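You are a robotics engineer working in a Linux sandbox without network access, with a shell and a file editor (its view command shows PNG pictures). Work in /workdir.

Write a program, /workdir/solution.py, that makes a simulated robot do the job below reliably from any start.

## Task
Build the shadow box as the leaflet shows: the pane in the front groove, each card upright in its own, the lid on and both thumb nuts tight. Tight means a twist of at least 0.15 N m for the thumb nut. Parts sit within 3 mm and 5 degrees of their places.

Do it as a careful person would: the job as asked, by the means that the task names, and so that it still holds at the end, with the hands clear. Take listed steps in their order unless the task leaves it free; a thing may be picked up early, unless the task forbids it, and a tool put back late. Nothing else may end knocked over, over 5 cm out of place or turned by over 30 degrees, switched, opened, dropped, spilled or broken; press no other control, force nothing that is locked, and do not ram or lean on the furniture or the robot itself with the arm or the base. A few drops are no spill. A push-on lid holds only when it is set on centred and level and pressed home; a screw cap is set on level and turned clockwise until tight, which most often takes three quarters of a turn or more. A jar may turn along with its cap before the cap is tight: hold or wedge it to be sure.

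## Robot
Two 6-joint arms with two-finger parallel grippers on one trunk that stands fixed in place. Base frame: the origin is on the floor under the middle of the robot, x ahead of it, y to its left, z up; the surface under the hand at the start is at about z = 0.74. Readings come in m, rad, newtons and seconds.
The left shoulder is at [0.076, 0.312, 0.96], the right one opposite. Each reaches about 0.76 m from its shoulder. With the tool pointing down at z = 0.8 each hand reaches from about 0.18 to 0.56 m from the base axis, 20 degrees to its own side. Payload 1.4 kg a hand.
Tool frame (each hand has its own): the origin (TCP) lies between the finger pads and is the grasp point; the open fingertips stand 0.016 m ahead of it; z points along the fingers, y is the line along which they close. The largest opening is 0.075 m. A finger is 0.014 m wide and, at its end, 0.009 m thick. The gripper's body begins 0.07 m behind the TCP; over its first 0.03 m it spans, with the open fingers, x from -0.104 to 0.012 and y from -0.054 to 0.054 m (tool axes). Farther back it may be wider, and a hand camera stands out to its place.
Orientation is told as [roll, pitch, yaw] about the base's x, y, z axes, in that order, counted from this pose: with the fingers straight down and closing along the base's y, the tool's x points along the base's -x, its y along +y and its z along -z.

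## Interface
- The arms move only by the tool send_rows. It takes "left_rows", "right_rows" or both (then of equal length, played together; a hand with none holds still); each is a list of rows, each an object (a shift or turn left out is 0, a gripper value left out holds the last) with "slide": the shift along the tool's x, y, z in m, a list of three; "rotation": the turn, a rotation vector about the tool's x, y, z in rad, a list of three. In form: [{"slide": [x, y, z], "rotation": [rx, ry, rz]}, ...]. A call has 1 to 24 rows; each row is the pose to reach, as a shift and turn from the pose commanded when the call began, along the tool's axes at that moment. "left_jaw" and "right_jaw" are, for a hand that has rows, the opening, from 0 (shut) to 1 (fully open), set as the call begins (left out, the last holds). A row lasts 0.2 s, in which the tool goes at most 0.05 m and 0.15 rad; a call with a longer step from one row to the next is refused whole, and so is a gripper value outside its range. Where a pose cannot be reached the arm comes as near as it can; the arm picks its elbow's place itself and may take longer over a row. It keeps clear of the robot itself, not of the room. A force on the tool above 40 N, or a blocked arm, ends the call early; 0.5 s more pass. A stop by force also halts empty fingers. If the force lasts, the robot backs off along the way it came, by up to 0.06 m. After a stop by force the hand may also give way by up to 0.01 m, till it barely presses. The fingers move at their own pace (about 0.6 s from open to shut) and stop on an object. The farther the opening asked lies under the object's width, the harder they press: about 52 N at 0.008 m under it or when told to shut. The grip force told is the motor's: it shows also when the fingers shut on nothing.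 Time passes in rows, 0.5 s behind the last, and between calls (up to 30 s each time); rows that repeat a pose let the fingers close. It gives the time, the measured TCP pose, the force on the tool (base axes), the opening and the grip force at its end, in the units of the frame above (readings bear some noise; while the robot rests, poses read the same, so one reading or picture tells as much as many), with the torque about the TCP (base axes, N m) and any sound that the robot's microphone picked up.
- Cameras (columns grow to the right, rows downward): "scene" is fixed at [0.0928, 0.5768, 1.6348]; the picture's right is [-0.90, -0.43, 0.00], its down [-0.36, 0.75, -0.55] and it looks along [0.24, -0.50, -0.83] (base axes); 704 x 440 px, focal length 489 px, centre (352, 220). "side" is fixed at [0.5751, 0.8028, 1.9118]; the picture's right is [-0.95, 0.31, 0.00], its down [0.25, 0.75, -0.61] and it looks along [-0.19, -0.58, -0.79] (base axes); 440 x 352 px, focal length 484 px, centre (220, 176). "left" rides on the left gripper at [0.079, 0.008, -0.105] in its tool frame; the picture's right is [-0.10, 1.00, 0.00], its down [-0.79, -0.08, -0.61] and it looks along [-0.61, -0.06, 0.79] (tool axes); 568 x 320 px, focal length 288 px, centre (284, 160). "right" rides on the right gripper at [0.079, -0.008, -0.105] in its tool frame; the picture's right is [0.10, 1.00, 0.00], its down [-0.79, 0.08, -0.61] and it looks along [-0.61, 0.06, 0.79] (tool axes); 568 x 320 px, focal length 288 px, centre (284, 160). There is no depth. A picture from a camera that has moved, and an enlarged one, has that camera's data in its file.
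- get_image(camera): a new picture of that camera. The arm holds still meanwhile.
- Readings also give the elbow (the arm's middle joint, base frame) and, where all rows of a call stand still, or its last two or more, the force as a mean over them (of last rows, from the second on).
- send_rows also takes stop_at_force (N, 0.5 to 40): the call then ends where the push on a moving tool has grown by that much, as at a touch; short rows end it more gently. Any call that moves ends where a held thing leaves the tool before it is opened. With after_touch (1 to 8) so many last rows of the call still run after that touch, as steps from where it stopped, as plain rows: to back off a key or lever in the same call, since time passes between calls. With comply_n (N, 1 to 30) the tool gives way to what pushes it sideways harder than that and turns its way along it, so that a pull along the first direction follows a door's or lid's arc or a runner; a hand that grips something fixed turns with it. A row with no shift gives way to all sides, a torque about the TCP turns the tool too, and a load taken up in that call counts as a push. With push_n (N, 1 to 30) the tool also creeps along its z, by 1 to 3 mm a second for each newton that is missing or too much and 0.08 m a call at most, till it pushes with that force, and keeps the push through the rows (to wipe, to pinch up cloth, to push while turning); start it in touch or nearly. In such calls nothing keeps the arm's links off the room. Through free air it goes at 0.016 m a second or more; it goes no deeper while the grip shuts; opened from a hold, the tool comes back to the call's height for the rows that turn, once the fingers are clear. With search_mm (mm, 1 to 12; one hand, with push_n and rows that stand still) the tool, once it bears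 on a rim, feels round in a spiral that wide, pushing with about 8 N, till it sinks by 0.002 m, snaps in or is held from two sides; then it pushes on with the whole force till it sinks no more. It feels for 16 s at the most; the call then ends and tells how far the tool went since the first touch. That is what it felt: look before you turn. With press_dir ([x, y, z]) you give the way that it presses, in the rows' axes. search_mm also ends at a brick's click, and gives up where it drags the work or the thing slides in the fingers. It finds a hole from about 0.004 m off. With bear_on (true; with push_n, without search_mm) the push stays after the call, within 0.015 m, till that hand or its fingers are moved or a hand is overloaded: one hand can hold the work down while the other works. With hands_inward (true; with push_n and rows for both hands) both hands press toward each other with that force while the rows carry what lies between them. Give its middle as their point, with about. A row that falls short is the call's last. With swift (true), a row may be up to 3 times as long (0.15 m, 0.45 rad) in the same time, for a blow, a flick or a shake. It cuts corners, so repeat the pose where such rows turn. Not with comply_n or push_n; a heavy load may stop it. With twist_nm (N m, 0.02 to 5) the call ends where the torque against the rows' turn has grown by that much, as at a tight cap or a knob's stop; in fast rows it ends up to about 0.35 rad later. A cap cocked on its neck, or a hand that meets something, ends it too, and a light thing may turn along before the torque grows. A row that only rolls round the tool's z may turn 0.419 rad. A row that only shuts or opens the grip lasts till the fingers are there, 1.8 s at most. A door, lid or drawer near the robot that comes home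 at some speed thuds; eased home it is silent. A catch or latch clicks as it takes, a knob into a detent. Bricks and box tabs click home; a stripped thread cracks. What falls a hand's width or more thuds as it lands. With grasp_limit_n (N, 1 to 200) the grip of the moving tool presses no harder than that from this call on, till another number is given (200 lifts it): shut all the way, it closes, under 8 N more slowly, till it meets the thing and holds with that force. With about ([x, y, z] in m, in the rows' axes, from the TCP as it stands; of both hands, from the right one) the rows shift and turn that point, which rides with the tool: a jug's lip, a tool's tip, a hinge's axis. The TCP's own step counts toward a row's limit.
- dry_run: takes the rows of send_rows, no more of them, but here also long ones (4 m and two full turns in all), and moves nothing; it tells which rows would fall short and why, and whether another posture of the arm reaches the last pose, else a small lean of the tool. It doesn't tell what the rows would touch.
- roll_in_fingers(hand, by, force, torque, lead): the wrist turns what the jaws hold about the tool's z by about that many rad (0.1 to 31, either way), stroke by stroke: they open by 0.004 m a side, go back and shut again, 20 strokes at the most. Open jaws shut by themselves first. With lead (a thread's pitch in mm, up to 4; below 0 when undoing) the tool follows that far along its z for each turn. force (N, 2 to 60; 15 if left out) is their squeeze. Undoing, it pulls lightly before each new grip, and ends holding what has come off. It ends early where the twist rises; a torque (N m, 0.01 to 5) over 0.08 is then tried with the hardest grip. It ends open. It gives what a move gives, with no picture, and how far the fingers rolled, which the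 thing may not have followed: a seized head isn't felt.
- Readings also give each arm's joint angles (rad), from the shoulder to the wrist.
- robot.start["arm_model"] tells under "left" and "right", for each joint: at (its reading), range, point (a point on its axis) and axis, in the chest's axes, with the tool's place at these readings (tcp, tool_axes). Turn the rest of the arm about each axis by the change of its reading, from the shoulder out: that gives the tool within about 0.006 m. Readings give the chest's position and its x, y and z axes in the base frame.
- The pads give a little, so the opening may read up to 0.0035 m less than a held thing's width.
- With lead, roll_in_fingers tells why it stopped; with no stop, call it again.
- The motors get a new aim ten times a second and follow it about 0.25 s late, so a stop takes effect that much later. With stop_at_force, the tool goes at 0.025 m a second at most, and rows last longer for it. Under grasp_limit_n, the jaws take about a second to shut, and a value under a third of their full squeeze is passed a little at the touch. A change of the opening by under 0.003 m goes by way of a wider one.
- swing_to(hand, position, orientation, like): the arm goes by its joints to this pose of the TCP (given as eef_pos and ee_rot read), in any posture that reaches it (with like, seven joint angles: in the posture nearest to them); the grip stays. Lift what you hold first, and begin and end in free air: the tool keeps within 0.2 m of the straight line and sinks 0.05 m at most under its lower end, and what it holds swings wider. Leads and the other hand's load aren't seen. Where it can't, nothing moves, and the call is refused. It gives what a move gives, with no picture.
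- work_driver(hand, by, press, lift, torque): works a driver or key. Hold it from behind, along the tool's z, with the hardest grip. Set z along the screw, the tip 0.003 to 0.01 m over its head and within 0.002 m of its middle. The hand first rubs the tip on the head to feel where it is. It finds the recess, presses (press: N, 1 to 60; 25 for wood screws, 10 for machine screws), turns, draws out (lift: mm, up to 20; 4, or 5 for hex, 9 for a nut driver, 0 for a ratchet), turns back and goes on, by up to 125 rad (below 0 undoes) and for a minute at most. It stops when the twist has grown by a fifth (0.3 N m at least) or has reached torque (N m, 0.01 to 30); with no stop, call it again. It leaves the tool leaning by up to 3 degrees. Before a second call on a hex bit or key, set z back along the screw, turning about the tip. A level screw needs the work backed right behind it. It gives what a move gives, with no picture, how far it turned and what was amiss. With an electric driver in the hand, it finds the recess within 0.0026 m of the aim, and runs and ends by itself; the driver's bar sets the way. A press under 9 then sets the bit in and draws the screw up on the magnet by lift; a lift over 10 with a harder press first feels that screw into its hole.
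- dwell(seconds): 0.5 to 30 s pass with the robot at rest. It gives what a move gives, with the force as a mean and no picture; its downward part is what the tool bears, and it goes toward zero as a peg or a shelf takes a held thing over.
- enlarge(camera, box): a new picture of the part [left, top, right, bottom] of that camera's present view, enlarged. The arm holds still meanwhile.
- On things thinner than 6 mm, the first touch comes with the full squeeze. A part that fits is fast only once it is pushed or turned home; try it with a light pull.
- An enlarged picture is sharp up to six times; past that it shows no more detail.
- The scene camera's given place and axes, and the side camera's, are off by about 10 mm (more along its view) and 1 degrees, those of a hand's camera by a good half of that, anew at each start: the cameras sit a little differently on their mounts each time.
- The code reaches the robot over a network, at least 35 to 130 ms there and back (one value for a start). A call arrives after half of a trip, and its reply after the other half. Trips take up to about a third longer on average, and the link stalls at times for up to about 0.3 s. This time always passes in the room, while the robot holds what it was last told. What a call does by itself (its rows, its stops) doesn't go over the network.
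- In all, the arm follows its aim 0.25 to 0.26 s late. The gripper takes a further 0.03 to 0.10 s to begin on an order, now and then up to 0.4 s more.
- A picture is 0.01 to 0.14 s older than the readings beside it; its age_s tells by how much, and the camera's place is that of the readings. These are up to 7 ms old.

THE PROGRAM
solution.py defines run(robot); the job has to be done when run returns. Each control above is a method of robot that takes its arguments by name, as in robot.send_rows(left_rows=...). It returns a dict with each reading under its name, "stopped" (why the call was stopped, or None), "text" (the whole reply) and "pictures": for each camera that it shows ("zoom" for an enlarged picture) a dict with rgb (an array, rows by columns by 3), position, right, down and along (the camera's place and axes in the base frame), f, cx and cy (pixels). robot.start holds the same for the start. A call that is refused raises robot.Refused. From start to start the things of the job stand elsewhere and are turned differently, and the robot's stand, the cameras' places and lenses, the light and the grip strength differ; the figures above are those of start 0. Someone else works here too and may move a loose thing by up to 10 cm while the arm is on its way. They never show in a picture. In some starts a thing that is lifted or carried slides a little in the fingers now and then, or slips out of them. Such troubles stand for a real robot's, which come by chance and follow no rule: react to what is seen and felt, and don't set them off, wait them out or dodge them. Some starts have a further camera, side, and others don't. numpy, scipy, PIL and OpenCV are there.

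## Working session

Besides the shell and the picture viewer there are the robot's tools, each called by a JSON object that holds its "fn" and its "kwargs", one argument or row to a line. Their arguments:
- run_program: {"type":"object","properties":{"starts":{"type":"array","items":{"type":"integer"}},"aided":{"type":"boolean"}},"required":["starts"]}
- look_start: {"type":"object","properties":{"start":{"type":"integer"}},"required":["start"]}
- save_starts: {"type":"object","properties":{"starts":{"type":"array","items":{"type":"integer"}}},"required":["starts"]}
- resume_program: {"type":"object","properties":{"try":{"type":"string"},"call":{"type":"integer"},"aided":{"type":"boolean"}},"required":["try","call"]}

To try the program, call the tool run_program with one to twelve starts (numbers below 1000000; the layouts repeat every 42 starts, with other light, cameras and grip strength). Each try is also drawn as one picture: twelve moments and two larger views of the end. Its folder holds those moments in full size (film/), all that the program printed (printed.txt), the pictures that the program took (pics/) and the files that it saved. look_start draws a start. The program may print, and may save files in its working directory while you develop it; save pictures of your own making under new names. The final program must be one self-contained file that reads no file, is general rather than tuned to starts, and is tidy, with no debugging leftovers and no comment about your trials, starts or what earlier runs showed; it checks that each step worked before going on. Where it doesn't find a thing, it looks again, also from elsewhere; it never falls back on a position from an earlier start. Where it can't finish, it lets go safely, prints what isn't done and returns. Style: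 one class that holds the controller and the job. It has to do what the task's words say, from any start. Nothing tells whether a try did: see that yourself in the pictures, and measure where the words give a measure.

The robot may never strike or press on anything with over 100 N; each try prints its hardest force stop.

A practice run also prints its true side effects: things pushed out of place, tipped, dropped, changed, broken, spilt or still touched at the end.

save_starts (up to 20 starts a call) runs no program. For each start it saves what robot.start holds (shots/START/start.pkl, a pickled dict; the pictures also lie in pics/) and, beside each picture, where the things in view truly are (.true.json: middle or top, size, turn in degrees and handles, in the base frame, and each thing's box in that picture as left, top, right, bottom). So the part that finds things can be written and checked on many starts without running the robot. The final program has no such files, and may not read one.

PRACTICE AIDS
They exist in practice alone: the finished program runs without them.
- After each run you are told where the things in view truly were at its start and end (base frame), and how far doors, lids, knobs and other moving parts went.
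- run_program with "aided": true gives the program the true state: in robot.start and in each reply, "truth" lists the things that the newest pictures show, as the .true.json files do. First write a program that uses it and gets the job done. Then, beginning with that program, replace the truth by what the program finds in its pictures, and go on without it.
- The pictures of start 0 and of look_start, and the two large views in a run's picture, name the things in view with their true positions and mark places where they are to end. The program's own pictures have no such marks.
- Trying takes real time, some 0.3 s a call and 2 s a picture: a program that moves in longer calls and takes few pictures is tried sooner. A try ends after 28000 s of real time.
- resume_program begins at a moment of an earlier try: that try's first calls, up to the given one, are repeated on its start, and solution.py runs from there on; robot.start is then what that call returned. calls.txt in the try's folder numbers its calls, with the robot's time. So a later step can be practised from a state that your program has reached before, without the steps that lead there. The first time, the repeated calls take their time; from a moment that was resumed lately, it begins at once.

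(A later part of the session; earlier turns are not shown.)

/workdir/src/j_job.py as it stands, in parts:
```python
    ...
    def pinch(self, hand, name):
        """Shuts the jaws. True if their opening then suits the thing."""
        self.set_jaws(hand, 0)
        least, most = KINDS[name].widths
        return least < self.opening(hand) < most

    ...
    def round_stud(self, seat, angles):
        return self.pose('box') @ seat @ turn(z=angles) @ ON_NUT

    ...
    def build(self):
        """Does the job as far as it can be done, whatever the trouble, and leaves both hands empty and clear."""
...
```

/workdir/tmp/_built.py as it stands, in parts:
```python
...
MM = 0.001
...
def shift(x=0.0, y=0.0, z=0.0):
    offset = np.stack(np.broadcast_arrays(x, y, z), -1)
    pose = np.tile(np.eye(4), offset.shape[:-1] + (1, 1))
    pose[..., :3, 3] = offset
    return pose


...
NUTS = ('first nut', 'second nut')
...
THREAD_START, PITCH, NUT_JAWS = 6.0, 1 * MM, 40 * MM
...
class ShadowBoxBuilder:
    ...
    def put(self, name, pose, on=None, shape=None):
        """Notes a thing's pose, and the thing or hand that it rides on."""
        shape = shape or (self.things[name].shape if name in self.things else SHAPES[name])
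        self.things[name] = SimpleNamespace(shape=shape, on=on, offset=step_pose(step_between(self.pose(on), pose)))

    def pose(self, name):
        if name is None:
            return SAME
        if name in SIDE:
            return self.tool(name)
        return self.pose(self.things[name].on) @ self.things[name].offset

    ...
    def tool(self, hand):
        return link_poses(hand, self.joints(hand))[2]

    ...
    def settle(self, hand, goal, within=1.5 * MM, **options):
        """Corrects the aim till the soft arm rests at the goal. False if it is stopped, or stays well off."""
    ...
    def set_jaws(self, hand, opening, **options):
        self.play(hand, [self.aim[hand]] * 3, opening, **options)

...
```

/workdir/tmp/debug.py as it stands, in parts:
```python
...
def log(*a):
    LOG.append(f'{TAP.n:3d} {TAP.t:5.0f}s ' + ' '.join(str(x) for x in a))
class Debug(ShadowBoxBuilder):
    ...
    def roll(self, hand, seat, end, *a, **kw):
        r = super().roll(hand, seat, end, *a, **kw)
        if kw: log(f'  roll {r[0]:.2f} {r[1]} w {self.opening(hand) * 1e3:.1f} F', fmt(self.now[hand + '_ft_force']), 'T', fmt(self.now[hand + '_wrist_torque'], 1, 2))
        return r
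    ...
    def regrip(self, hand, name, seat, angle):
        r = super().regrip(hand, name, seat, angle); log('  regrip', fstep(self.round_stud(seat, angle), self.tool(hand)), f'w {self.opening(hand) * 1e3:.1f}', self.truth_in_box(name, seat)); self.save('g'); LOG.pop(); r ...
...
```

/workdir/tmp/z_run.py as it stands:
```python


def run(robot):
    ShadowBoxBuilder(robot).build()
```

{"fn": "run_program", "kwargs": {
  "starts": [635,652],
  "aided": true
}}

```text
start 635: the program ran to its end; ended at 91 s after 47 calls; force stops 0; side effects: none; picture: runs/070_start635/film.png
truly, at the start (base frame, m): box frame middle [0.413, -0.094, 0.808], turned -140.0 degrees; front pane middle [0.484, -0.356, 0.796], turned -67.0 degrees; snow card middle [0.546, 0.093, 0.796], turned -96.0 degrees; fir card middle [0.528, -0.338, 0.796], turned -67.0 degrees; village card middle [0.498, 0.097, 0.796], turned -96.0 degrees; hill card middle [0.572, -0.319, 0.796], turned -67.0 degrees; mountain card middle [0.593, 0.088, 0.796], turned -96.0 degrees; sky card middle [0.617, -0.3, 0.796], turned -67.0 degrees; backing card middle [0.641, 0.083, 0.796], turned -96.0 degrees; frame lid middle [0.382, 0.156, 0.753], turned 93.0 degrees; thumb nut middle [0.347, -0.298, 0.747], turned 48.0 degrees; thumb nut middle [0.307, -0.389, 0.747], turned 126.0 degrees; ribbon reel middle [0.385, 0.455, 0.749], turned -80.0 degrees; red mailer right inner wall middle [0.393, 0.585, 0.741], turned to -0.0 degrees (shut 90.0, open 0.0); red mailer right wall top middle [0.393, 0.615, 0.741], turned to -0.0 degrees (shut 90.0, open 0.0); red mailer right front ear middle [0.315, 0.654, 0.741], turned to -0.0 degrees (shut 90.0, open 0.0)
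truly, at the end (base frame, m): box frame middle [0.413, -0.094, 0.808], turned -140.0 degrees; front pane middle [0.484, -0.356, 0.796], turned -67.0 degrees; snow card middle [0.546, 0.093, 0.796], turned -96.0 degrees; fir card middle [0.528, -0.338, 0.796], turned -67.0 degrees; village card middle [0.498, 0.097, 0.796], turned -96.0 degrees; hill card middle [0.572, -0.319, 0.796], turned -67.0 degrees; mountain card middle [0.593, 0.088, 0.796], turned -96.0 degrees; sky card middle [0.617, -0.3, 0.796], turned -67.0 degrees; backing card middle [0.641, 0.083, 0.796], turned -96.0 degrees; frame lid middle [0.382, 0.156, 0.753], turned 93.0 degrees; thumb nut middle [0.347, -0.298, 0.747], turned 48.0 degrees; thumb nut middle [0.307, -0.389, 0.747], turned 126.0 degrees; card holder middle [0.55, -0.328, 0.754], turned -67.0 degrees
truly, parts that move: red mailer right inner wall turns from 90 (shut) to 0 (open) degrees: -0 at the start, -0 to -0 on the way, -0 at the end; red mailer right wall top turns from 90 (shut) to 0 (open) degrees: -0 at the start, -0 to -0 on the way, -0 at the end; red mailer right front ear turns from 90 (shut) to 0 (open) degrees: -0 at the start, -0 to -0 on the way, -0 at the end
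Stopped: Can't get local object 'main.<locals>.missing'. Not done: backing, sky, mountain, hill, village, fir, snow, pane, lid, first nut, second nut.

start 652: the program ran to its end; ended at 93 s after 47 calls; force stops 0; side effects: none; picture: runs/070_start652/film.png
truly, at the start (base frame, m): box frame middle [0.413, -0.096, 0.808], turned 102.0 degrees; front pane middle [0.358, -0.313, 0.796], turned -101.0 degrees; snow card middle [0.415, 0.121, 0.796], turned -69.0 degrees; fir card middle [0.405, -0.322, 0.796], turned -101.0 degrees; village card middle [0.37, 0.103, 0.796], turned -69.0 degrees; hill card middle [0.452, -0.331, 0.796], turned -101.0 degrees; mountain card middle [0.46, 0.138, 0.796], turned -69.0 degrees; sky card middle [0.499, -0.34, 0.796], turned -101.0 degrees; backing card middle [0.504, 0.155, 0.796], turned -69.0 degrees; frame lid middle [0.249, 0.122, 0.753], turned -99.0 degrees; thumb nut middle [0.244, -0.312, 0.747], turned 83.0 degrees; thumb nut middle [0.184, -0.268, 0.747], turned 97.0 degrees; ribbon reel middle [0.285, 0.455, 0.749], turned -80.0 degrees; red mailer right inner wall middle [0.293, 0.585, 0.741], turned to -0.0 degrees (shut 90.0, open 0.0); red mailer right wall top middle [0.293, 0.615, 0.741], turned to -0.0 degrees (shut 90.0, open 0.0); card holder middle [0.429, -0.327, 0.754], turned -101.0 degrees
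truly, at the end (base frame, m): box frame middle [0.413, -0.096, 0.808], turned 102.0 degrees; front pane middle [0.358, -0.313, 0.796], turned -101.0 degrees; snow card middle [0.415, 0.121, 0.796], turned -69.0 degrees; fir card middle [0.405, -0.322, 0.796], turned -101.0 degrees; village card middle [0.37, 0.103, 0.796], turned -69.0 degrees; hill card middle [0.452, -0.331, 0.796], turned -101.0 degrees; mountain card middle [0.46, 0.138, 0.796], turned -69.0 degrees; sky card middle [0.499, -0.34, 0.796], turned -101.0 degrees; backing card middle [0.504, 0.155, 0.796], turned -69.0 degrees; frame lid middle [0.249, 0.122, 0.753], turned -99.0 degrees; thumb nut middle [0.244, -0.312, 0.747], turned 83.0 degrees; thumb nut middle [0.184, -0.268, 0.747], turned 97.0 degrees; card holder middle [0.437, 0.129, 0.754], turned -69.0 degrees; ribbon reel middle [0.285, 0.455, 0.749], turned -80.0 degrees; card holder middle [0.429, -0.327, 0.754], turned -101.0 degrees
truly, parts that move: red mailer right inner wall turns from 90 (shut) to 0 (open) degrees: -0 at the start, -0 to -0 on the way, -0 at the end; red mailer right wall top turns from 90 (shut) to 0 (open) degrees: -0 at the start, -0 to -0 on the way, -0 at the end
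Stopped: Can't get local object 'main.<locals>.missing'. Not done: backing, sky, mountain, hill, village, fir, snow, pane, lid, first nut, second nut.
```

```bash
cd /workdir && cat tmp/m_miss.py && cat mk.sh final.sh && cat tmp/debug.py | head -80 && wc -l src/*.py
```

```text
def main(b):
    regrip, count = b.regrip, {}
    def missing(hand, name, seat, angle):
        count[name] = count.get(name, 0) + 1
        if count[name] != (1 if name == NUTS[1] else 3):
            return regrip(hand, name, seat, angle)
        log('FORCED MISS')
        b.set_jaws(hand, NUT_JAWS); b.roll(hand, seat, angle)
        b.put('box', shift(*(b.tool(hand)[:3, 0] * [-0.014, -0.014, 0])) @ b.pose('box'))
        b.settle(hand, b.round_stud(seat, angle), 2 * MM); b.pinch(hand, name)
        return False
    b.regrip = missing
    b.build(); log('DONE', b.done)
#!/bin/bash
# mk.sh [main-file]: development build
cat src/*.py tmp/debug.py ${1:-tmp/main.py} > solution.py && python -c "import solution"
#!/bin/bash
cat src/*.py tmp/z_run.py > solution.py && python -c "import solution"


# ================= development harness =================
import pickle, time, traceback, os
np.set_printoptions(precision=4, suppress=True, linewidth=170)
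TRUE = {'box': 'box frame', 'pane': 'front pane', 'lid': 'frame lid', 'leaflet': 'shadow box leaflet', 'holder': 'card holder', 'nut': 'thumb nut'}
def fmt(a, k=1, d=1): return '[' + ' '.join(f'{x * k:.{d}f}' for x in np.ravel(a)) + ']'
def fstep(a, b):
    s = step_between(a, b); return fmt(s[:3], 1e3) + fmt(s[3:], 1 / DEG)
class Tap:
    def __init__(s, robot):
        s.r, s.start, s.Refused, s.n, s.truth, s.t, s.calls = robot, robot.start, robot.Refused, 0, [], 0, []
    def __getattr__(s, name):
        def call(**kw):
            try: r = getattr(s.r, name)(**kw)
            except s.Refused as e: log('REFUSED', e); raise
            s.n += 1; s.t = r.get('t', s.t)
            if r.get('pictures'): s.truth = r.get('truth', [])
            s.calls.append((s.n, name, {k: (len(v) if k.endswith('rows') else v) for k, v in kw.items()}, {k: v for k, v in r.items() if k != 'pictures'}))
            if r.get('stopped') or name not in ('send_rows', 'get_image', 'enlarge') or any(w in r['text'] for w in ('out of reach', 'sound', 'heard')) or 'search_mm' in kw:
                log('  !', name, '|', ' '.join(l for l in r['text'].split('\n') if not l.startswith(('left_', 'right_', 't:', 'chest', 'truth')) and 'joints allow' not in l)[:330])
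            return r
        return call
LOG = []
def log(*a):
    LOG.append(f'{TAP.n:3d} {TAP.t:5.0f}s ' + ' '.join(str(x) for x in a))
class Debug(ShadowBoxBuilder):
    shots = 0
    def true_of(self, name):
        key = TRUE.get(name.split()[-1], name + ' card'); shape = self.things[name].shape
        mid = apply(self.pose(name), (shape.low + shape.high) / 2)
        c = [t for t in TAP.truth if t['name'] == key]
        if not c: return ''
        t = min(c, key=lambda t: np.linalg.norm(mid - t['centre']))
        return f"err {fmt(mid - t['centre'] + ([0, 0, .0095] if name == 'box' else np.zeros(3)), 1e3)} {wrap(yaw_of(self.pose(name)) / DEG - t['yaw'], 180):.1f} tilt {t.get('tilt')}"
    def look(self, hand, around=None):
        v = super().look(hand, around); v.n = TAP.n
        return v
    def find(self, name, views, guesses, *a, **kw):
        t = time.process_time(); f = super().find(name, views, guesses, *a, **kw)
        if len(views) <= 2 and not self.unseen[2:3] or len(views) > 2:
            log('  find', name, [v.n for v in views] if len(views) < 4 else len(views), f'share {f.share:.2f} n {f.count:.0f}', fstep(self.pose(name), f.pose) if name in self.things or name in SIDE else '', f'{time.process_time() - t:.1f}s')
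            parts = kw.get('parts') or self.parts(name)
            for v in views if len(views) <= 2 else (): self.draw(v, [(s, f.pose @ o) for s, o in parts], name)
        return f
    def draw(self, v, items, tag):
        im = cv2.resize(np.clip(v.image, 0, 255).astype(np.uint8)[:, :, ::-1], None, fx=1.5, fy=1.5, interpolation=cv2.INTER_CUBIC)
        for shape, pose in items:
            e = visible_edges(v, shape, pose, v.blockers + items, False, 900)
            for p, o in zip(e.pixels, e.border): cv2.circle(im, tuple(int(round(x * 16)) for x in ((p + .5) * 1.5 - .5)), 12, (0, 255, 0) if o else (255, 0, 255), -1, cv2.LINE_AA, 4)
        cv2.imwrite(f'f{v.n:03d}_{tag.replace(" ", "")}.jpg', im)
    def calibrate_joints(self, views, radius):
        r = super().calibrate_joints(views, radius); log('cal', len(r), 'of', len(views), *[fmt(self.offsets[h], 1 / DEG) for h in SIDE]); return r
    def slide(self, hand, goal, *a, **kw):
        t0 = self.tool(hand); r = super().slide(hand, goal, *a, **kw)
        if VERBOSE: log('    slide', hand[0], fmt(goal[:3, 3] - t0[:3, 3], 1e3), 'left', fstep(self.tool(hand), goal), 'F', fmt(self.now[hand + '_ft_force']), f'w {self.opening(hand) * 1e3:.1f}')
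        return r
    def travel(self, hand, goal, *a, **kw):
        r = super().travel(hand, goal, *a, **kw)
        if len(self.unseen) < 3: log('    travel' if r else 'TRAVEL FAILED', hand[0], fmt(goal[:3, 3], 1, 3), 'left', fmt(goal[:3, 3] - self.tool(hand)[:3, 3], 1e3), f'room {self.reach(hand, goal)[1]:.2f} free {self.space(hand)(self.joints(hand)) * 1e3:.0f} w {self.opening(hand) * 1e3:.1f}')
        return r
    def grasp(self, hand, name, grip):
        log('GRASP', name, hand, fmt(grip[:3, 3], 1e3, 0), f'tilt {np.degrees(np.arcsin(grip[2, 0])):.0f}'); r = super().grasp(hand, name, grip); log('  grasped', r, f'w {self.opening(hand) * 1e3:.1f}'); return r
    def move(self, name, *plan):
        log('SHOVE', name, fstep(level(self.pose(name)), plan[2])); super().move(name, *plan); log('  shoved, off', fstep(plan[2], self.pose(name)), self.true_of(name))
    def align(self, hand, name):
        self.save('a'); LOG.pop()
        r = super().align(hand, name); k = KINDS[name]
        seat = min(k.seats, key=lambda s: sum(gap(self.pose('box') @ s, self.pose(name)) * np.array([1, .05])))
        tb = [t for t in TAP.truth if t['name'] == 'box frame']; tn = [t for t in TAP.truth if t['name'] == TRUE.get(name.split()[-1], name + ' card')]; tr = ''
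        if tb and tn:
            tn = min(tn, key=lambda t: np.linalg.norm(t['centre'] - self.pose(name)[:3, 3])); B = standing(*tb[0]['centre'][:2], tb[0]['yaw'] * DEG) @ seat
            sh = self.things[name].shape; mid = (sh.low + sh.high) / 2
            tr = 'mid believed ' + fmt(apply(inverse(self.pose('box') @ seat) @ self.pose(name), mid) - mid, 1e3) + ' true ' + fmt(apply(inverse(B), tn['centre']) - mid, 1e3) + f" tilt {tn['tilt']}"
        log('  ALIGN', r, fstep(self.pose('box') @ seat, self.pose(name)), tr); return r
    def inspect(self, hand, name, seat, heights):
        self.save('i'); LOG.pop(); STATES[TAP.n]['args'] = hand, name, seat, heights
        r = super().inspect(hand, name, seat, heights); log('  INSPECT', name, r and fmt([r.aside, r.low, r.high], 1e3), self.truth_in_box(name, seat)); return r
    def truth_in_box(self, name, seat):
        tb = [t for t in TAP.truth if t['name'] == 'box frame']; tn = [t for t in TAP.truth if t['name'] == TRUE.get(name.split()[-1], name + ' card')]
   100 src/a_head.py
    52 src/b_arm.py
   101 src/c_shapes.py
   129 src/d_parts.py
    53 src/d_zgrips.py
   227 src/e_vision.py
    77 src/f_space.py
   242 src/g_motion.py
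   302 src/h_sight.py
   178 src/i_plan.py
   531 src/j_job.py
  1992 total
```

```bash
cd /workdir && cat src/j_job.py
```

```text
    # ------------------------------------------------------------ taking and placing

    def approach(self, hand, name, grip):
        tool = self.pose(name) @ grip
        self.make_way(hand, [self.raised(hand, tool, 0.13), tool])
        return self.travel(hand, self.raised(hand, tool, HOVER), KINDS[name].opening)

    def grasp(self, hand, name, grip):
        """Looks at the thing from just above and grips it. A grip that fails at the expected place is marked down."""
        stand, expected = self.things[name].on or name, self.pose(name)
        above = self.approach(hand, name, grip)
        if above and not self.sight(hand, stand):
            self.hunt(stand)
            above = close(expected, self.pose(name)) and self.approach(hand, name, grip)
        if not close(expected, self.pose(name)):
            return False
        if above and self.take(hand, name, grip):
            return True
        self.awkward[hand, name] += [0.1 * (gap(grip, other)[1] < 0.1) for other in KINDS[name].grips]
        return False

    def take(self, hand, name, grip):
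        """Goes down round the thing and shuts the jaws. If they do not hold it then, the hand rises again."""
        goal = self.pose(name) @ grip
        if (self.settle(hand, shift(z=0.024) @ goal, 4 * MM, stop_at_force=20)
                and self.slide(hand, goal, stop_at_force=12) and self.settle(hand, goal, 2 * MM)):
            if self.pinch(hand, name):
                off = step_between(self.tool(hand), goal) * [1, 0, 1, 0, 1, 0]
                self.put(name, self.tool(hand) @ step_pose(off) @ inverse(grip), hand)
                self.taken[hand] = SimpleNamespace(pose=self.pose(name), offset=self.things[name].offset)
                return True
            self.set_jaws(hand, KINDS[name].opening)
        self.rise(hand, HOVER)
        return False

    def pinch(self, hand, name):
        """Shuts the jaws. True if their opening then suits the thing."""
        self.set_jaws(hand, 0)
        least, most = KINDS[name].widths
        return least < self.opening(hand) < most

    def release(self, hand, name, pose, on=None):
        """Lets go of the thing, which then lies at this pose, and lifts the hand off."""
        self.put(name, pose, on)
        self.set_jaws(hand, 16 * MM if name in SHEETS else KINDS[name].opening)
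        self.rise(hand, 0.06)

    def lay_down(self, hand, pose):
        """Carries what the hand holds over all else, and sets it down at this pose."""
        name = self.family(hand)[0]
        place = pose @ inverse(self.things[name].offset)
        hover = self.raised(hand, place, 0.035)
        self.rise(hand, 0.1)
        self.make_way(hand, [hover])
        if self.travel(hand, hover):
            self.settle(hand, hover)
            if not self.slide(hand, place, 0.005, stop_at_force=8) and name in SHEETS:
                self.feel_down(hand)
        else:
            self.slide(hand, shift(z=place[2, 3] - self.tool(hand)[2, 3]) @ self.tool(hand), 0.005, stop_at_force=8)
        self.release(hand, name, level(self.pose(name)))

    def shove(self, hand, name, tool):
        """Takes the hand to this pose, with a holder sliding on the table or the box just above it, and lets go."""
        lift = shift(z=26 * MM * (name == 'box'))
        self.slide(hand, lift @ self.tool(hand), 0.006)
        self.slide(hand, lift @ tool, 0.008)
        self.settle(hand, lift @ tool, 3 * MM)
        self.slide(hand, inverse(lift) @ self.tool(hand), 0.006)
        self.release(hand, name, level(self.pose(name)))

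    def move(self, name, hand, grip, target):
        """Moves a thing to another place on the table, and looks where it has got to."""
        self.make_way(hand, [self.pose(name) @ grip, target @ grip])
        if not self.grasp(hand, name, grip):
            return
        if name in STEPS:
            self.lay_down(hand, target)
        else:
            self.shove(hand, name, target @ grip)
        if not self.sight(hand, name):
            self.hunt(name)

    def arrange(self, part):
        """Brings the far sheets, the box and the part that is due within easy reach."""
        planners = {**dict.fromkeys(HOLDERS, self.plan_holder), 'box': self.plan_box, part: self.plan_part}
        for _ in range(4):
            plans = 0
            for name, planner in planners.items():
                plan = planner(name)
                if plan:
                    self.move(name, *plan)
                    plans += 1
            if not plans:
                return

    def best_seat(self, hand, name, seats):
        """The seat that the hand reaches best as it holds the thing; at a nut it has to stand upright too."""
        grips = [inverse(self.things[name].offset)]
        if name in NUTS:
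            grips.append(turn(z=yaw_of(grips[0] @ DOWN)) @ ON_NUT)
        places = self.pose('box') @ seats
        rooms = [self.reach(hand, places @ move @ grip)[1] for move in KINDS[name].moves for grip in grips]
        return seats[np.min(rooms, axis=0).argmax()]

    def watch(self, hand, name, seat, anew=False):
        """Sends the other hand to where its camera shows the box and the thing (anew: not where it has looked from)."""
        other, tool = OTHER[hand], self.tool(hand)
        self.watched = self.mismatch = None
        self.vantages = self.vantages if anew else []
        marks = [apply(self.pose(part), sparse(self.things[part].shape.points, 16)) for part in (name, 'box')]
        lowest = joints_for(hand, self.over(name, seat, 0) if self.family(hand) else tool)[0]
        options = self.viewpoints(other, np.mean(marks, axis=(0, 1)), self.keep_out(hand, lowest[None]), 0.025)
        eyes = (options.tools @ self.mount[other])[:, :3, 3]
        seen = (in_sight(eyes, marks[0], blocks_of(self.arm(hand))) * self.framed(other, options.tools, marks[0])
                + in_sight(eyes, marks[1], blocks_of(arm_parts(hand, lowest, 0.02)) + self.room[1:2])
                * self.framed(other, options.tools, marks[1]))
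        plain = in_sight(marks[0].mean(0) + 0.6 * options.sight, marks[0], self.fixtures()[-1:])
        facing = np.minimum(abs(options.sight @ tool[:3, :2]), (0, 0.6) if name in SHEETS else (0.55, 0.35)).sum(1)
        way = joint_way(options.joints, self.joints(other))
        stale = sum(np.maximum(1 - np.linalg.norm(eyes - eye, axis=1) / 0.14, 0) for eye in self.vantages)
        merits = (1.5 * seen + facing + 0.75 * plain * (name in ('snow', 'pane')) - 2 * abs(options.distance - 0.33)
                  - 0.3 * (way + options.odd) - 0.7 * stale)
        while np.isfinite(merits).any():
            best = merits.argmax()
            if self.route(other, options.joints[best], WIDEST)[1] and self.travel(other, options.tools[best], WIDEST):
                break
            merits[joint_way(options.joints, options.joints[best]) < 0.12] = -np.inf
        self.play(other, [self.aim[other]])
        self.vantages.append((self.tool(other) @ self.mount[other])[:3, 3])

    def watched_box(self, view):
        """The box as the watching hand sees it, or as it saw it before more of it got hidden; None if it does not."""
        found, before = self.refind('box', [view]), self.watched
        unmoved = before and found.share > 0.2 and np.less(gap(before.pose, found.pose), (8 * MM, 2 * DEG)).all()
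        if unmoved and before.count > 1.4 * found.count:
            return before
        return found if trusted(found) else None

    def observe(self, hand, name):
        """Measures the box for this hand. Gives the views that show it, this hand's first, set to agree on it."""
        far, near = self.look(OTHER[hand], self.corners('box', name)), self.look(hand)
        self.watched = self.watched_box(far)
        guess, sigma = self.watched.pose if self.watched else self.pose('box'), BETWEEN_HANDS
        if self.watched and self.mismatch is not None:
            guess, sigma = self.mismatch @ guess, BETWEEN_HANDS / 3
        near.box = self.find('box', [near], [guess], sigma)
        seen = trusted(near.box)
        if not seen:
            near.box = fit([], [], guess, sigma)
        self.put('box', near.box.pose)
        if not self.watched:
            return [near] if seen else []
        mismatch = near.box.pose @ inverse(self.watched.pose)
        if seen:
            self.mismatch = mismatch
        far.pose, far.box = mismatch @ far.pose, SimpleNamespace(pose=near.box.pose, firm=self.watched.firm)
        return [near, far]

    def gauge(self, hand, views):
        """The tool pose that the held thing seems to have in the views, however it has slid in the fingers."""
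        tool, name = self.tool(hand), self.family(hand)[0]
        as_taken = tool @ self.taken[hand].offset @ inverse(self.things[name].offset)
        held = self.find(hand, views, [tool, as_taken][:1 + (gap(tool, as_taken)[0] > 3 * MM)], IN_FINGERS)
        if held.share < 0.4:
            x, z, angle = grid((-0.018, -0.006, 0.006, 0.018), (-0.005, 0.005, 0.015), np.arange(-24, 25, 8) * DEG).T
            held = clearly_better(held, self.find(hand, views, tool @ shift(x, 0, z) @ turn(y=angle), IN_FINGERS, 6))
        if name in NUTS:
            starts = tool @ shift(*np.outer(self.mount[hand][:3, 3], (-0.04, 0, 0.04)))
            others = [fit(views, self.parts(hand), start, IN_FINGERS, (3, 3, 2), tool) for start in starts]
            held = best_of([held, *others])
        return held

    def align(self, hand, name):
        """Measures the box, and how the hand holds the thing. False if either is not seen."""
        views = self.observe(hand, name)
        held = views and self.gauge(hand, views)
        if not (held and trusted(held, self.things[name].shape.opaque)):
            return False
        box, tool = self.pose('box'), held.pose
        if len(views) == 2:
            near, far = views
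            box, tool = reconcile((near.box, fit([near], self.parts(hand), tool, IN_FINGERS, (3, 2))),
                                  (far.box, fit([far], self.parts(hand), tool, BETWEEN_HANDS, (6, 4, 3, 2))))
        self.put('box', box)
        self.put(name, tool @ self.things[name].offset, hand)
        return True

    def misfit(self, name, seat):
        """How far the thing's lower corners are off its seat: sideways at most, and above it at least and at most."""
        shape = self.things[name].shape
        corners = grid(*zip(shape.low[:2], shape.high[:2]), (0,)) * (name not in NUTS)
        off = apply(inverse(self.pose('box') @ seat) @ self.pose(name), corners) - corners
        return SimpleNamespace(aside=np.hypot(off[:, 0], off[:, 1]).max(), low=off[:, 2].min(), high=off[:, 2].max())

    def inspect(self, hand, name, seat, heights):
        """Measures how a thing that was let go sits in the box, given the heights (mm) at which it may be."""
        views = self.observe(hand, name)
        if views:
            guesses = self.pose('box') @ seat @ shift(z=np.array(heights) * MM)
            fits = [self.find(name, views, [guess], ON_SEAT) for guess in guesses]
            found = max(fits, key=lambda one: one.share + 0.06 * (one is fits[0]))
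            if trusted(found):
                self.put(name, found.pose, 'box')
                return self.misfit(name, seat)
        return None

    def seated(self, hand, name, seat, heights):
        """Whether the thing is seen to sit on its seat; the other hand looks from elsewhere before it says no."""
        for anew in (False, True):
            if anew:
                self.watch(hand, name, seat, anew)
            off = self.inspect(hand, name, seat, heights)
            self.put(name, self.pose('box') @ seat, 'box')
            if off and off.aside < 3 * MM and off.high < 2.5 * MM:
                return True
        return False

    def over(self, name, seat, height):
        """The tool pose that holds the thing so many mm above its seat."""
        return self.pose('box') @ seat @ shift(z=height * MM) @ inverse(self.things[name].offset)

    def fetch(self, name):
        """Picks the thing up. Gives the hand and the seats that are open to it."""
        for _ in range(6):
            self.arrange(name)
            hand, grip, seats = self.choose(name)
            if self.grasp(hand, name, grip):
                self.rise(hand, 0.13)
                return hand, seats
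        raise Stuck(f'the {name} could not be picked up')

    def centre(self, hand, name, seat, height, leeway):
        """Brings the held thing to that height (mm) straight above its seat. False if that cannot be seen to be so."""
        for attempt in range(7):
            box = self.pose('box')
            if not self.align(hand, name) or not close(box, self.pose('box')):
                return False
            off = self.misfit(name, seat)
            if off.aside < (leeway + 0.15 * attempt) * MM and off.high < (height + 4) * MM:
                return True
            if off.aside > 15 * MM and off.low < (height + 4) * MM:
                return False
            self.slide(hand, self.over(name, seat, height), 0.006, stop_at_force=12)
            self.settle(hand, self.over(name, seat, height), MM)
        return False

    def lower(self, hand, name, seat, height):
        return self.slide(hand, self.over(name, seat, height), 0.005, stop_at_force=12)

    def set_down(self, name, lowering):
        """Fetches the thing and tries to lower it into place, backing off and looking anew after each miss."""
        hand, seats = self.fetch(name)
        clear = KINDS[name].moves[-1][2, 3]
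        for attempt in range(6):
            seat = self.best_seat(hand, name, seats)
            hover = self.raised(hand, self.over(name, seat, clear / MM), 0.012)
            self.make_way(hand, [hover])
            if not self.travel(hand, hover, step=0.025):
                continue
            self.watch(hand, name, seat, attempt > 0)
            if lowering(hand, name, seat):
                return hand, seat
            self.rise(hand, max(clear - self.misfit(name, seat).low, 0.005), step=0.008)
            if not self.locate('box', [self.look(OTHER[hand])]):
                self.hunt('box')
        raise Stuck(f'the {name} does not go into its place')

    # ------------------------------------------------------------ the steps of the leaflet

    def lower_sheet(self, hand, name, seat):
        if not self.centre(hand, name, seat, 105, 2.0):
            return False
        for height in (88, 55):
            if not (self.lower(hand, name, seat, height) and self.align(hand, name)):
                return False
            off = self.misfit(name, seat)
            if off.aside > 4.5 * MM or off.high > (height + 8) * MM:
                return False
        heights = np.arange(55, 5, -1)
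        height = heights[self.above_box(self.over(name, seat, heights)) > 2 * MM].min(initial=55)
        with suppress(Slipped):
            self.lower(hand, name, seat, height)
        return not self.family(hand) or self.misfit(name, seat).low < (height + 10) * MM

    def above_box(self, tools):
        """How far the shut fingers are from the box and its studs at these tool poses."""
        blocks = blocks_of((SHAPES[part], self.pose('box')) for part in ('box', 'studs'))
        return clearance(moved_balls(tools, finger_balls(3 * MM, 4 * MM)), blocks)

    def press_home(self, hand, name):
        """Presses on a sheet's top with the shut fingers. True if it is felt to be down in its groove."""
        kind, pose = KINDS[name], self.pose(name)
        tool = pose @ kind.grips[np.argmax(self.ease(hand, pose, LIFT, kind.grips) - 4 * kind.awkward)]
        self.make_way(hand, [tool])
        for _ in range(2):
            self.travel(hand, self.raised(hand, tool, HOVER), 0)
            self.slide(hand, shift(z=(SHEET_DEPTH - 3) * MM) @ tool, 0.005, stop_at_force=10)
            height = self.above_box(self.tool(hand))
            self.rise(hand, HOVER)
            if height < 1.5 * MM:
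                return True
        return False

    def insert(self, name):
        """Slides a sheet down its groove."""
        hand, seat = self.set_down(name, self.lower_sheet)
        self.release(hand, name, self.pose('box') @ seat, 'box')
        if not (self.seated(hand, name, seat, (0, 6, 12, 18)) or self.press_home(hand, name)):
            raise Stuck(f'the {name} does not sit in its groove')
        self.put(name, self.pose(name), 'box', SEATED[name])

    def lower_lid(self, hand, name, seat):
        if not self.centre(hand, name, seat, 21, 1.2):
            return False
        self.lower(hand, name, seat, 0)
        held = self.gauge(hand, [self.look(hand)])
        if trusted(held):
            self.put(name, held.pose @ self.things[name].offset, hand)
        return trusted(held) and self.misfit(name, seat).high < 11 * MM

    def put_lid_on(self, name):
        hand, seat = self.set_down(name, self.lower_lid)
        self.lower(hand, name, seat, -1)
        self.release(hand, name, self.pose('box') @ seat, 'box')
        if not self.seated(hand, name, seat, (0, 6)):
            raise Stuck('the lid does not lie on the box')

    def touch_stud(self, hand, name, aim):
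        """Lowers the nut at this aim till it bears, and measures it there. False if it is not seen."""
        if not self.centre(hand, name, aim, 13, 1.2):
            return False
        self.lower(hand, name, aim, THREAD_START - 3)
        return self.align(hand, name)

    def held_by_thread(self, hand, name, seat):
        """Lifts the nut a little. If it is then seen to have stayed on the stud, the hand comes down again."""
        resting, height = self.tool(hand), self.misfit(name, seat).low
        self.rise(hand, 0.012, step=0.005)
        if not self.align(hand, name) or self.misfit(name, seat).low > height + 3 * MM:
            return False
        self.slide(hand, resting, 0.005)
        return self.align(hand, name)

    def lower_nut(self, hand, name, seat):
        """Sets the nut on the stud. If it lands on the tip, the hand feels for the way on, then tries to each side."""
        def heights():
            """How high the nut is seen to be, and how high the arm feels itself to be."""
            return np.array([self.misfit(name, seat).low, self.tool(hand)[2, 3]])

        def at_thread(aside, above):
            return self.misfit(name, seat).aside < aside * MM and abs(heights()[0] - THREAD_START * MM) < above * MM

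        if not self.touch_stud(hand, name, seat):
            return False
        on_tip = heights()
        if at_thread(2, 1.3) or self.feel_down(hand) and self.align(hand, name) and at_thread(3, 4.3):
            return True
        for aim in seat @ NUT_AIMS:
            if self.held_by_thread(hand, name, seat):
                return True
            if not self.touch_stud(hand, name, aim):
                break
            if at_thread(3.8, 4.3) and (on_tip - heights()).min() > 1.8 * MM:
                return True
        return False

    def plan_stroke(self, hand, seat):
        """The seat, turned to the middle of the hand's range of angles on the nut, and half that range."""
        angles = self.angle_on(hand, seat) + np.arange(-60, 61) * 0.05
        joints, room = self.reach(hand, self.round_stud(seat, angles))
        merits = np.minimum(room / 0.1, self.space(hand, NUT_JAWS, self.family('box'))(joints) / 0.02)
        best = 50 + merits[50:71].argmax()
        blocked = np.flatnonzero(merits < min(1, merits[best] - 0.2))
        low, high = blocked[blocked < best].max(initial=0) + 1, blocked[blocked > best].min(initial=120) - 1
        return seat @ turn(z=angles[(low + high) // 2]), min(high - low, 50) * 0.025

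    def round_stud(self, seat, angles):
        return self.pose('box') @ seat @ turn(z=angles) @ ON_NUT

    def angle_on(self, hand, seat):
        return yaw_of(inverse(self.pose('box') @ seat) @ self.tool(hand) @ DOWN)

    def roll(self, hand, seat, end, **options):
        """Turns the hand about the stud to that angle. Gives the angle turned, and whether it was stopped."""
        start = self.angle_on(hand, seat)
        path = joints_for(hand, self.round_stud(seat, np.linspace(start, end, 60)))[0]
        stopped = not self.play(hand, self.paced(hand, path, 0.025), **options)
        return start - self.angle_on(hand, seat), stopped

    def regrip(self, hand, name, seat, angle):
        """Lets go of the nut on its stud, turns the hand back to that angle and grips again. False if it misses."""
        self.set_jaws(hand, NUT_JAWS)
        self.roll(hand, seat, angle)
        self.locate('box', [self.look(hand)])
        self.settle(hand, self.round_stud(seat, angle), 2 * MM)
        return self.pinch(hand, name)

    def retake(self, hand, name, seat, angle):
        """Lifts the hand off the nut on its stud, looks from above and grips the nut anew at that angle."""
        on_box = self.things[name].offset
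        for _ in range(3):
            self.release(hand, name, self.pose(name), 'box')
            if self.grasp(hand, name, inverse(self.pose(name)) @ self.round_stud(seat, angle)):
                return self.put(name, self.pose('box') @ on_box, 'box')
        raise Slipped(hand, name)

    def tighten(self, hand, seat, start):
        """Turns the gripped nut slowly, bearing down so that the box stays put. True if the twist is reached."""
        path = joints_for(hand, self.round_stud(seat, start - np.r_[np.zeros(6), np.arange(1, 19) * 0.03]))[0]
        self.play(hand, path - path[0] + self.aim[hand], push_n=15, twist_nm=0.42)
        return 'torque' in (self.now['stopped'] or '')

    def draw_back(self, seat, stud):
        """Aims the next stroke a little toward the stud's first place, if the box has been dragged from there."""
        drift = (stud - self.pose('box') @ seat)[:2, 3]
        length = np.linalg.norm(drift)
        if length > 4 * MM:
            self.put('box', shift(*drift / length * min(length - 4 * MM, 3 * MM)) @ self.pose('box'))

    def screw_on(self, name):
        """Sets a nut on its stud and turns it down stroke by stroke till it is tight."""
        hand, seat = self.set_down(name, self.lower_nut)
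        seat = seat @ turn(z=self.angle_on(hand, seat))
        sweep = joints_for(hand, self.round_stud(seat, np.linspace(-1.5, 1.5, 5)))[0]
        self.park(OTHER[hand], self.keep_out(hand, sweep))
        stud = self.pose('box') @ seat
        self.slide(hand, stud @ shift(z=-2 * MM) @ turn(z=-0.6) @ inverse(stud) @ self.tool(hand))
        total, stopped, backswing = 0.6, False, 1.0
        while total < 9 * 2 * np.pi:
            height = max(THREAD_START * MM - total / (2 * np.pi) * PITCH, 0)
            self.put(name, self.pose('box') @ seat @ shift(z=height), 'box')
            seat, half = self.plan_stroke(hand, seat)
            if not self.regrip(hand, name, seat, backswing * half):
                backswing /= 2
                self.retake(hand, name, seat, backswing * half)
            if stopped and self.tighten(hand, seat, backswing * half):
                break
            self.draw_back(seat, stud)
            turned, stopped = self.roll(hand, seat, -half, twist_nm=0.2)
            total += max(turned, 0.5)
        else:
            raise Stuck(f'the {name} does not get tight')
        self.release(hand, name, self.pose('box') @ seat, 'box')
        self.watch(hand, name, seat)
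        if not self.seated(hand, name, seat, (0, 5)):
            raise Stuck(f'the {name} is stuck above the lid')

    def swing_upright(self, name, leaning, depth):
        """Guides the top of a leaning sheet, between the open fingers, over its slot, into which it then drops."""
        hand, grip, _ = self.choose(name)
        slot = self.pose(name)
        lean = step_between(slot, leaning)[3] * np.linspace(1, 0, 20)
        foot = shift(*(leaning - slot)[:3, 3]) @ slot
        tops = apply(foot @ turn(x=lean), [[0, 0, SHEET_HIGH * MM]])[:, 0]
        tips = apply(slot @ grip, finger_balls(0)[:, :3])[:, 2].min()
        tools = shift(*(tops - [*slot[:2, 3], tips + depth]).T) @ slot @ grip
        self.make_way(hand, tools[:1])
        if (self.travel(hand, self.raised(hand, tools[0], 0.035), 14 * MM)
                and self.settle(hand, tools[0], stop_at_force=12)
                and self.play(hand, self.paced(hand, joints_for(hand, tools)[0], 0.005), stop_at_force=12)):
            self.settle(hand, tools[-1])
            self.set_jaws(hand, 6 * MM)
        self.release(hand, name, slot, self.things[name].on)

    def recover_sheet(self, name):
        """Finds a sheet that has fallen back on its holder, and stands it up in its slot if it leans."""
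        holder = next(holder for holder, sheets in HOLDERS.items() if name in sheets)
        slot = IN_SLOTS[HOLDERS[holder].index(name)]
        for depth in (10, 12, 14, 16):
            self.put(name, self.pose(holder) @ slot)
            views = self.look_closely(name)
            if not (views and self.locate(holder, views)):
                break
            self.put(name, self.pose(holder) @ slot, holder)
            shifts = self.pose(name) @ shift(np.arange(-24, 25, 8) * MM)
            fits = [self.find(name, views, shifts @ rest, IN_HOLDER) for rest in SHEET_RESTS]
            found = best_of(fits)
            if not trusted(found, SHAPES[name].opaque):
                break
            if found is fits[0]:
                return self.put(name, found.pose, holder)
            self.swing_upright(name, found.pose, depth * MM)
        raise Stuck(f'the {name} has fallen')

    def recover_nut(self, name):
        """Finds a nut that has fallen, and turns it over till it stands upright."""
        for _ in range(6):
            self.put(name, self.pose(name), shape=NUT_RESTS[0])
            self.hunt(name, strict=False)
            self.examine(name)
            if self.things[name].shape is NUT_RESTS[0]:
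                return
            hand, grip, target = self.plan_turn(name)
            if self.grasp(hand, name, grip):
                self.lay_down(hand, target)
        raise Stuck(f'the {name} does not stand up')

    def recover(self, hand, name):
        """Finds a thing that has slipped out of the hand: a sheet on its holder, anything else on the table."""
        self.release(hand, name, level(self.pose(name)))
        (self.recover_sheet if name in SHEETS else self.recover_nut if name in NUTS else self.hunt)(name)

    def carry_out(self, name):
        """Does one step of the leaflet, anew if something slips out of a hand."""
        step = self.insert if name in SHEETS else self.screw_on if name in NUTS else self.put_lid_on
        lost = None
        for _ in range(5):
            try:
                if lost:
                    self.recover(lost.hand, lost.name)
                return step(name)
            except Slipped as slip:
                lost = slip
        raise Stuck(f'the {name} keeps slipping')

    def build(self):
        """Does the job as far as it can be done, whatever the trouble, and leaves both hands empty and clear."""
        try:
            self.survey()
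            for name in STEPS:
                self.carry_out(name)
                self.done.append(name)
        except Exception as trouble:
            print(f'Stopped: {trouble}. Not done: {", ".join(STEPS[len(self.done):])}.')
        for hand in sorted(SIDE, key=lambda one: bool(self.family(one))):
            with suppress(Stuck):
                if self.family(hand):
                    self.lay_down(hand, self.taken[hand].pose)
            self.park(hand)
```

```bash
cd /workdir && cat > tmp/m_miss.py <<'EOF'
COUNT = {}
def missing(b, hand, name, seat, angle):
    COUNT[name] = COUNT.get(name, 0) + 1
    if COUNT[name] != (1 if name == NUTS[1] else 3):
        return ShadowBoxBuilder.regrip(b, hand, name, seat, angle)
    log('FORCED MISS')
    b.set_jaws(hand, NUT_JAWS); b.roll(hand, seat, angle)
    b.put('box', shift(*(b.tool(hand)[:3, 0] * [-0.014, -0.014, 0])) @ b.pose('box'))
    b.settle(hand, b.round_stud(seat, angle), 2 * MM); b.pinch(hand, name)
    return False
Debug.regrip = missing
def main(b):
    b.build(); log('DONE', b.done)
EOF
./mk.sh tmp/m_miss.py && grep -n "def regrip" -A3 tmp/debug.py
```

```text
91:    def regrip(self, hand, name, seat, angle):
92-        r = super().regrip(hand, name, seat, angle); log('  regrip', fstep(self.round_stud(seat, angle), self.tool(hand)), f'w {self.opening(hand) * 1e3:.1f}', self.truth_in_box(name, seat)); self.save('g'); LOG.pop(); return r
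93-    def carry_out(self, name):
94-        try: return super().carry_out(name)
```

{"fn": "run_program", "kwargs": {
  "starts": [635],
  "aided": true
}}

```text
start 635: the program ran to its end; ended at 1110 s after 693 calls; force stops 1, the hardest at 40 N; side effects: none; picture: runs/071_start635/film.png
truly, at the start (base frame, m): box frame middle [0.413, -0.094, 0.808], turned -140.0 degrees; front pane middle [0.484, -0.356, 0.796], turned -67.0 degrees; snow card middle [0.546, 0.093, 0.796], turned -96.0 degrees; fir card middle [0.528, -0.338, 0.796], turned -67.0 degrees; village card middle [0.498, 0.097, 0.796], turned -96.0 degrees; hill card middle [0.572, -0.319, 0.796], turned -67.0 degrees; mountain card middle [0.593, 0.088, 0.796], turned -96.0 degrees; sky card middle [0.617, -0.3, 0.796], turned -67.0 degrees; backing card middle [0.641, 0.083, 0.796], turned -96.0 degrees; frame lid middle [0.382, 0.156, 0.753], turned 93.0 degrees; thumb nut middle [0.347, -0.298, 0.747], turned 48.0 degrees; thumb nut middle [0.307, -0.389, 0.747], turned 126.0 degrees; ribbon reel middle [0.385, 0.455, 0.749], turned -80.0 degrees; red mailer right inner wall middle [0.393, 0.585, 0.741], turned to -0.0 degrees (shut 90.0, open 0.0); red mailer right wall top middle [0.393, 0.615, 0.741], turned to -0.0 degrees (shut 90.0, open 0.0); red mailer right front ear middle [0.315, 0.654, 0.741], turned to -0.0 degrees (shut 90.0, open 0.0)
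truly, at the end (base frame, m): box frame middle [0.394, -0.107, 0.808], turned -148.0 degrees; front pane middle [0.372, -0.071, 0.808], turned 33.0 degrees; snow card middle [0.379, -0.081, 0.808], turned -148.0 degrees; fir card middle [0.385, -0.092, 0.808], turned 32.0 degrees; village card middle [0.391, -0.102, 0.808], turned -148.0 degrees; hill card middle [0.398, -0.112, 0.808], turned 32.0 degrees; mountain card middle [0.403, -0.122, 0.808], turned -148.0 degrees; sky card middle [0.411, -0.132, 0.808], turned 32.0 degrees; backing card middle [0.417, -0.142, 0.808], turned -148.0 degrees; frame lid middle [0.394, -0.107, 0.872], turned 33.0 degrees; thumb nut middle [0.327, -0.15, 0.874], turned 110.0 degrees; thumb nut middle [0.462, -0.064, 0.88], turned 150.0 degrees; ribbon reel middle [0.385, 0.455, 0.749], turned -80.0 degrees; card holder middle [0.552, -0.327, 0.754], turned -68.0 degrees
truly, parts that move: red mailer right inner wall turns from 90 (shut) to 0 (open) degrees: -0 at the start, -0 to -0 on the way, -0 at the end; red mailer right wall top turns from 90 (shut) to 0 (open) degrees: -0 at the start, -0 to -0 on the way, -0 at the end; red mailer right front ear turns from 90 (shut) to 0 (open) degrees: -0 at the start, -0 to -0 on the way, -0 at the end
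Stopped: the second nut was not found again. Not done: second nut.
```

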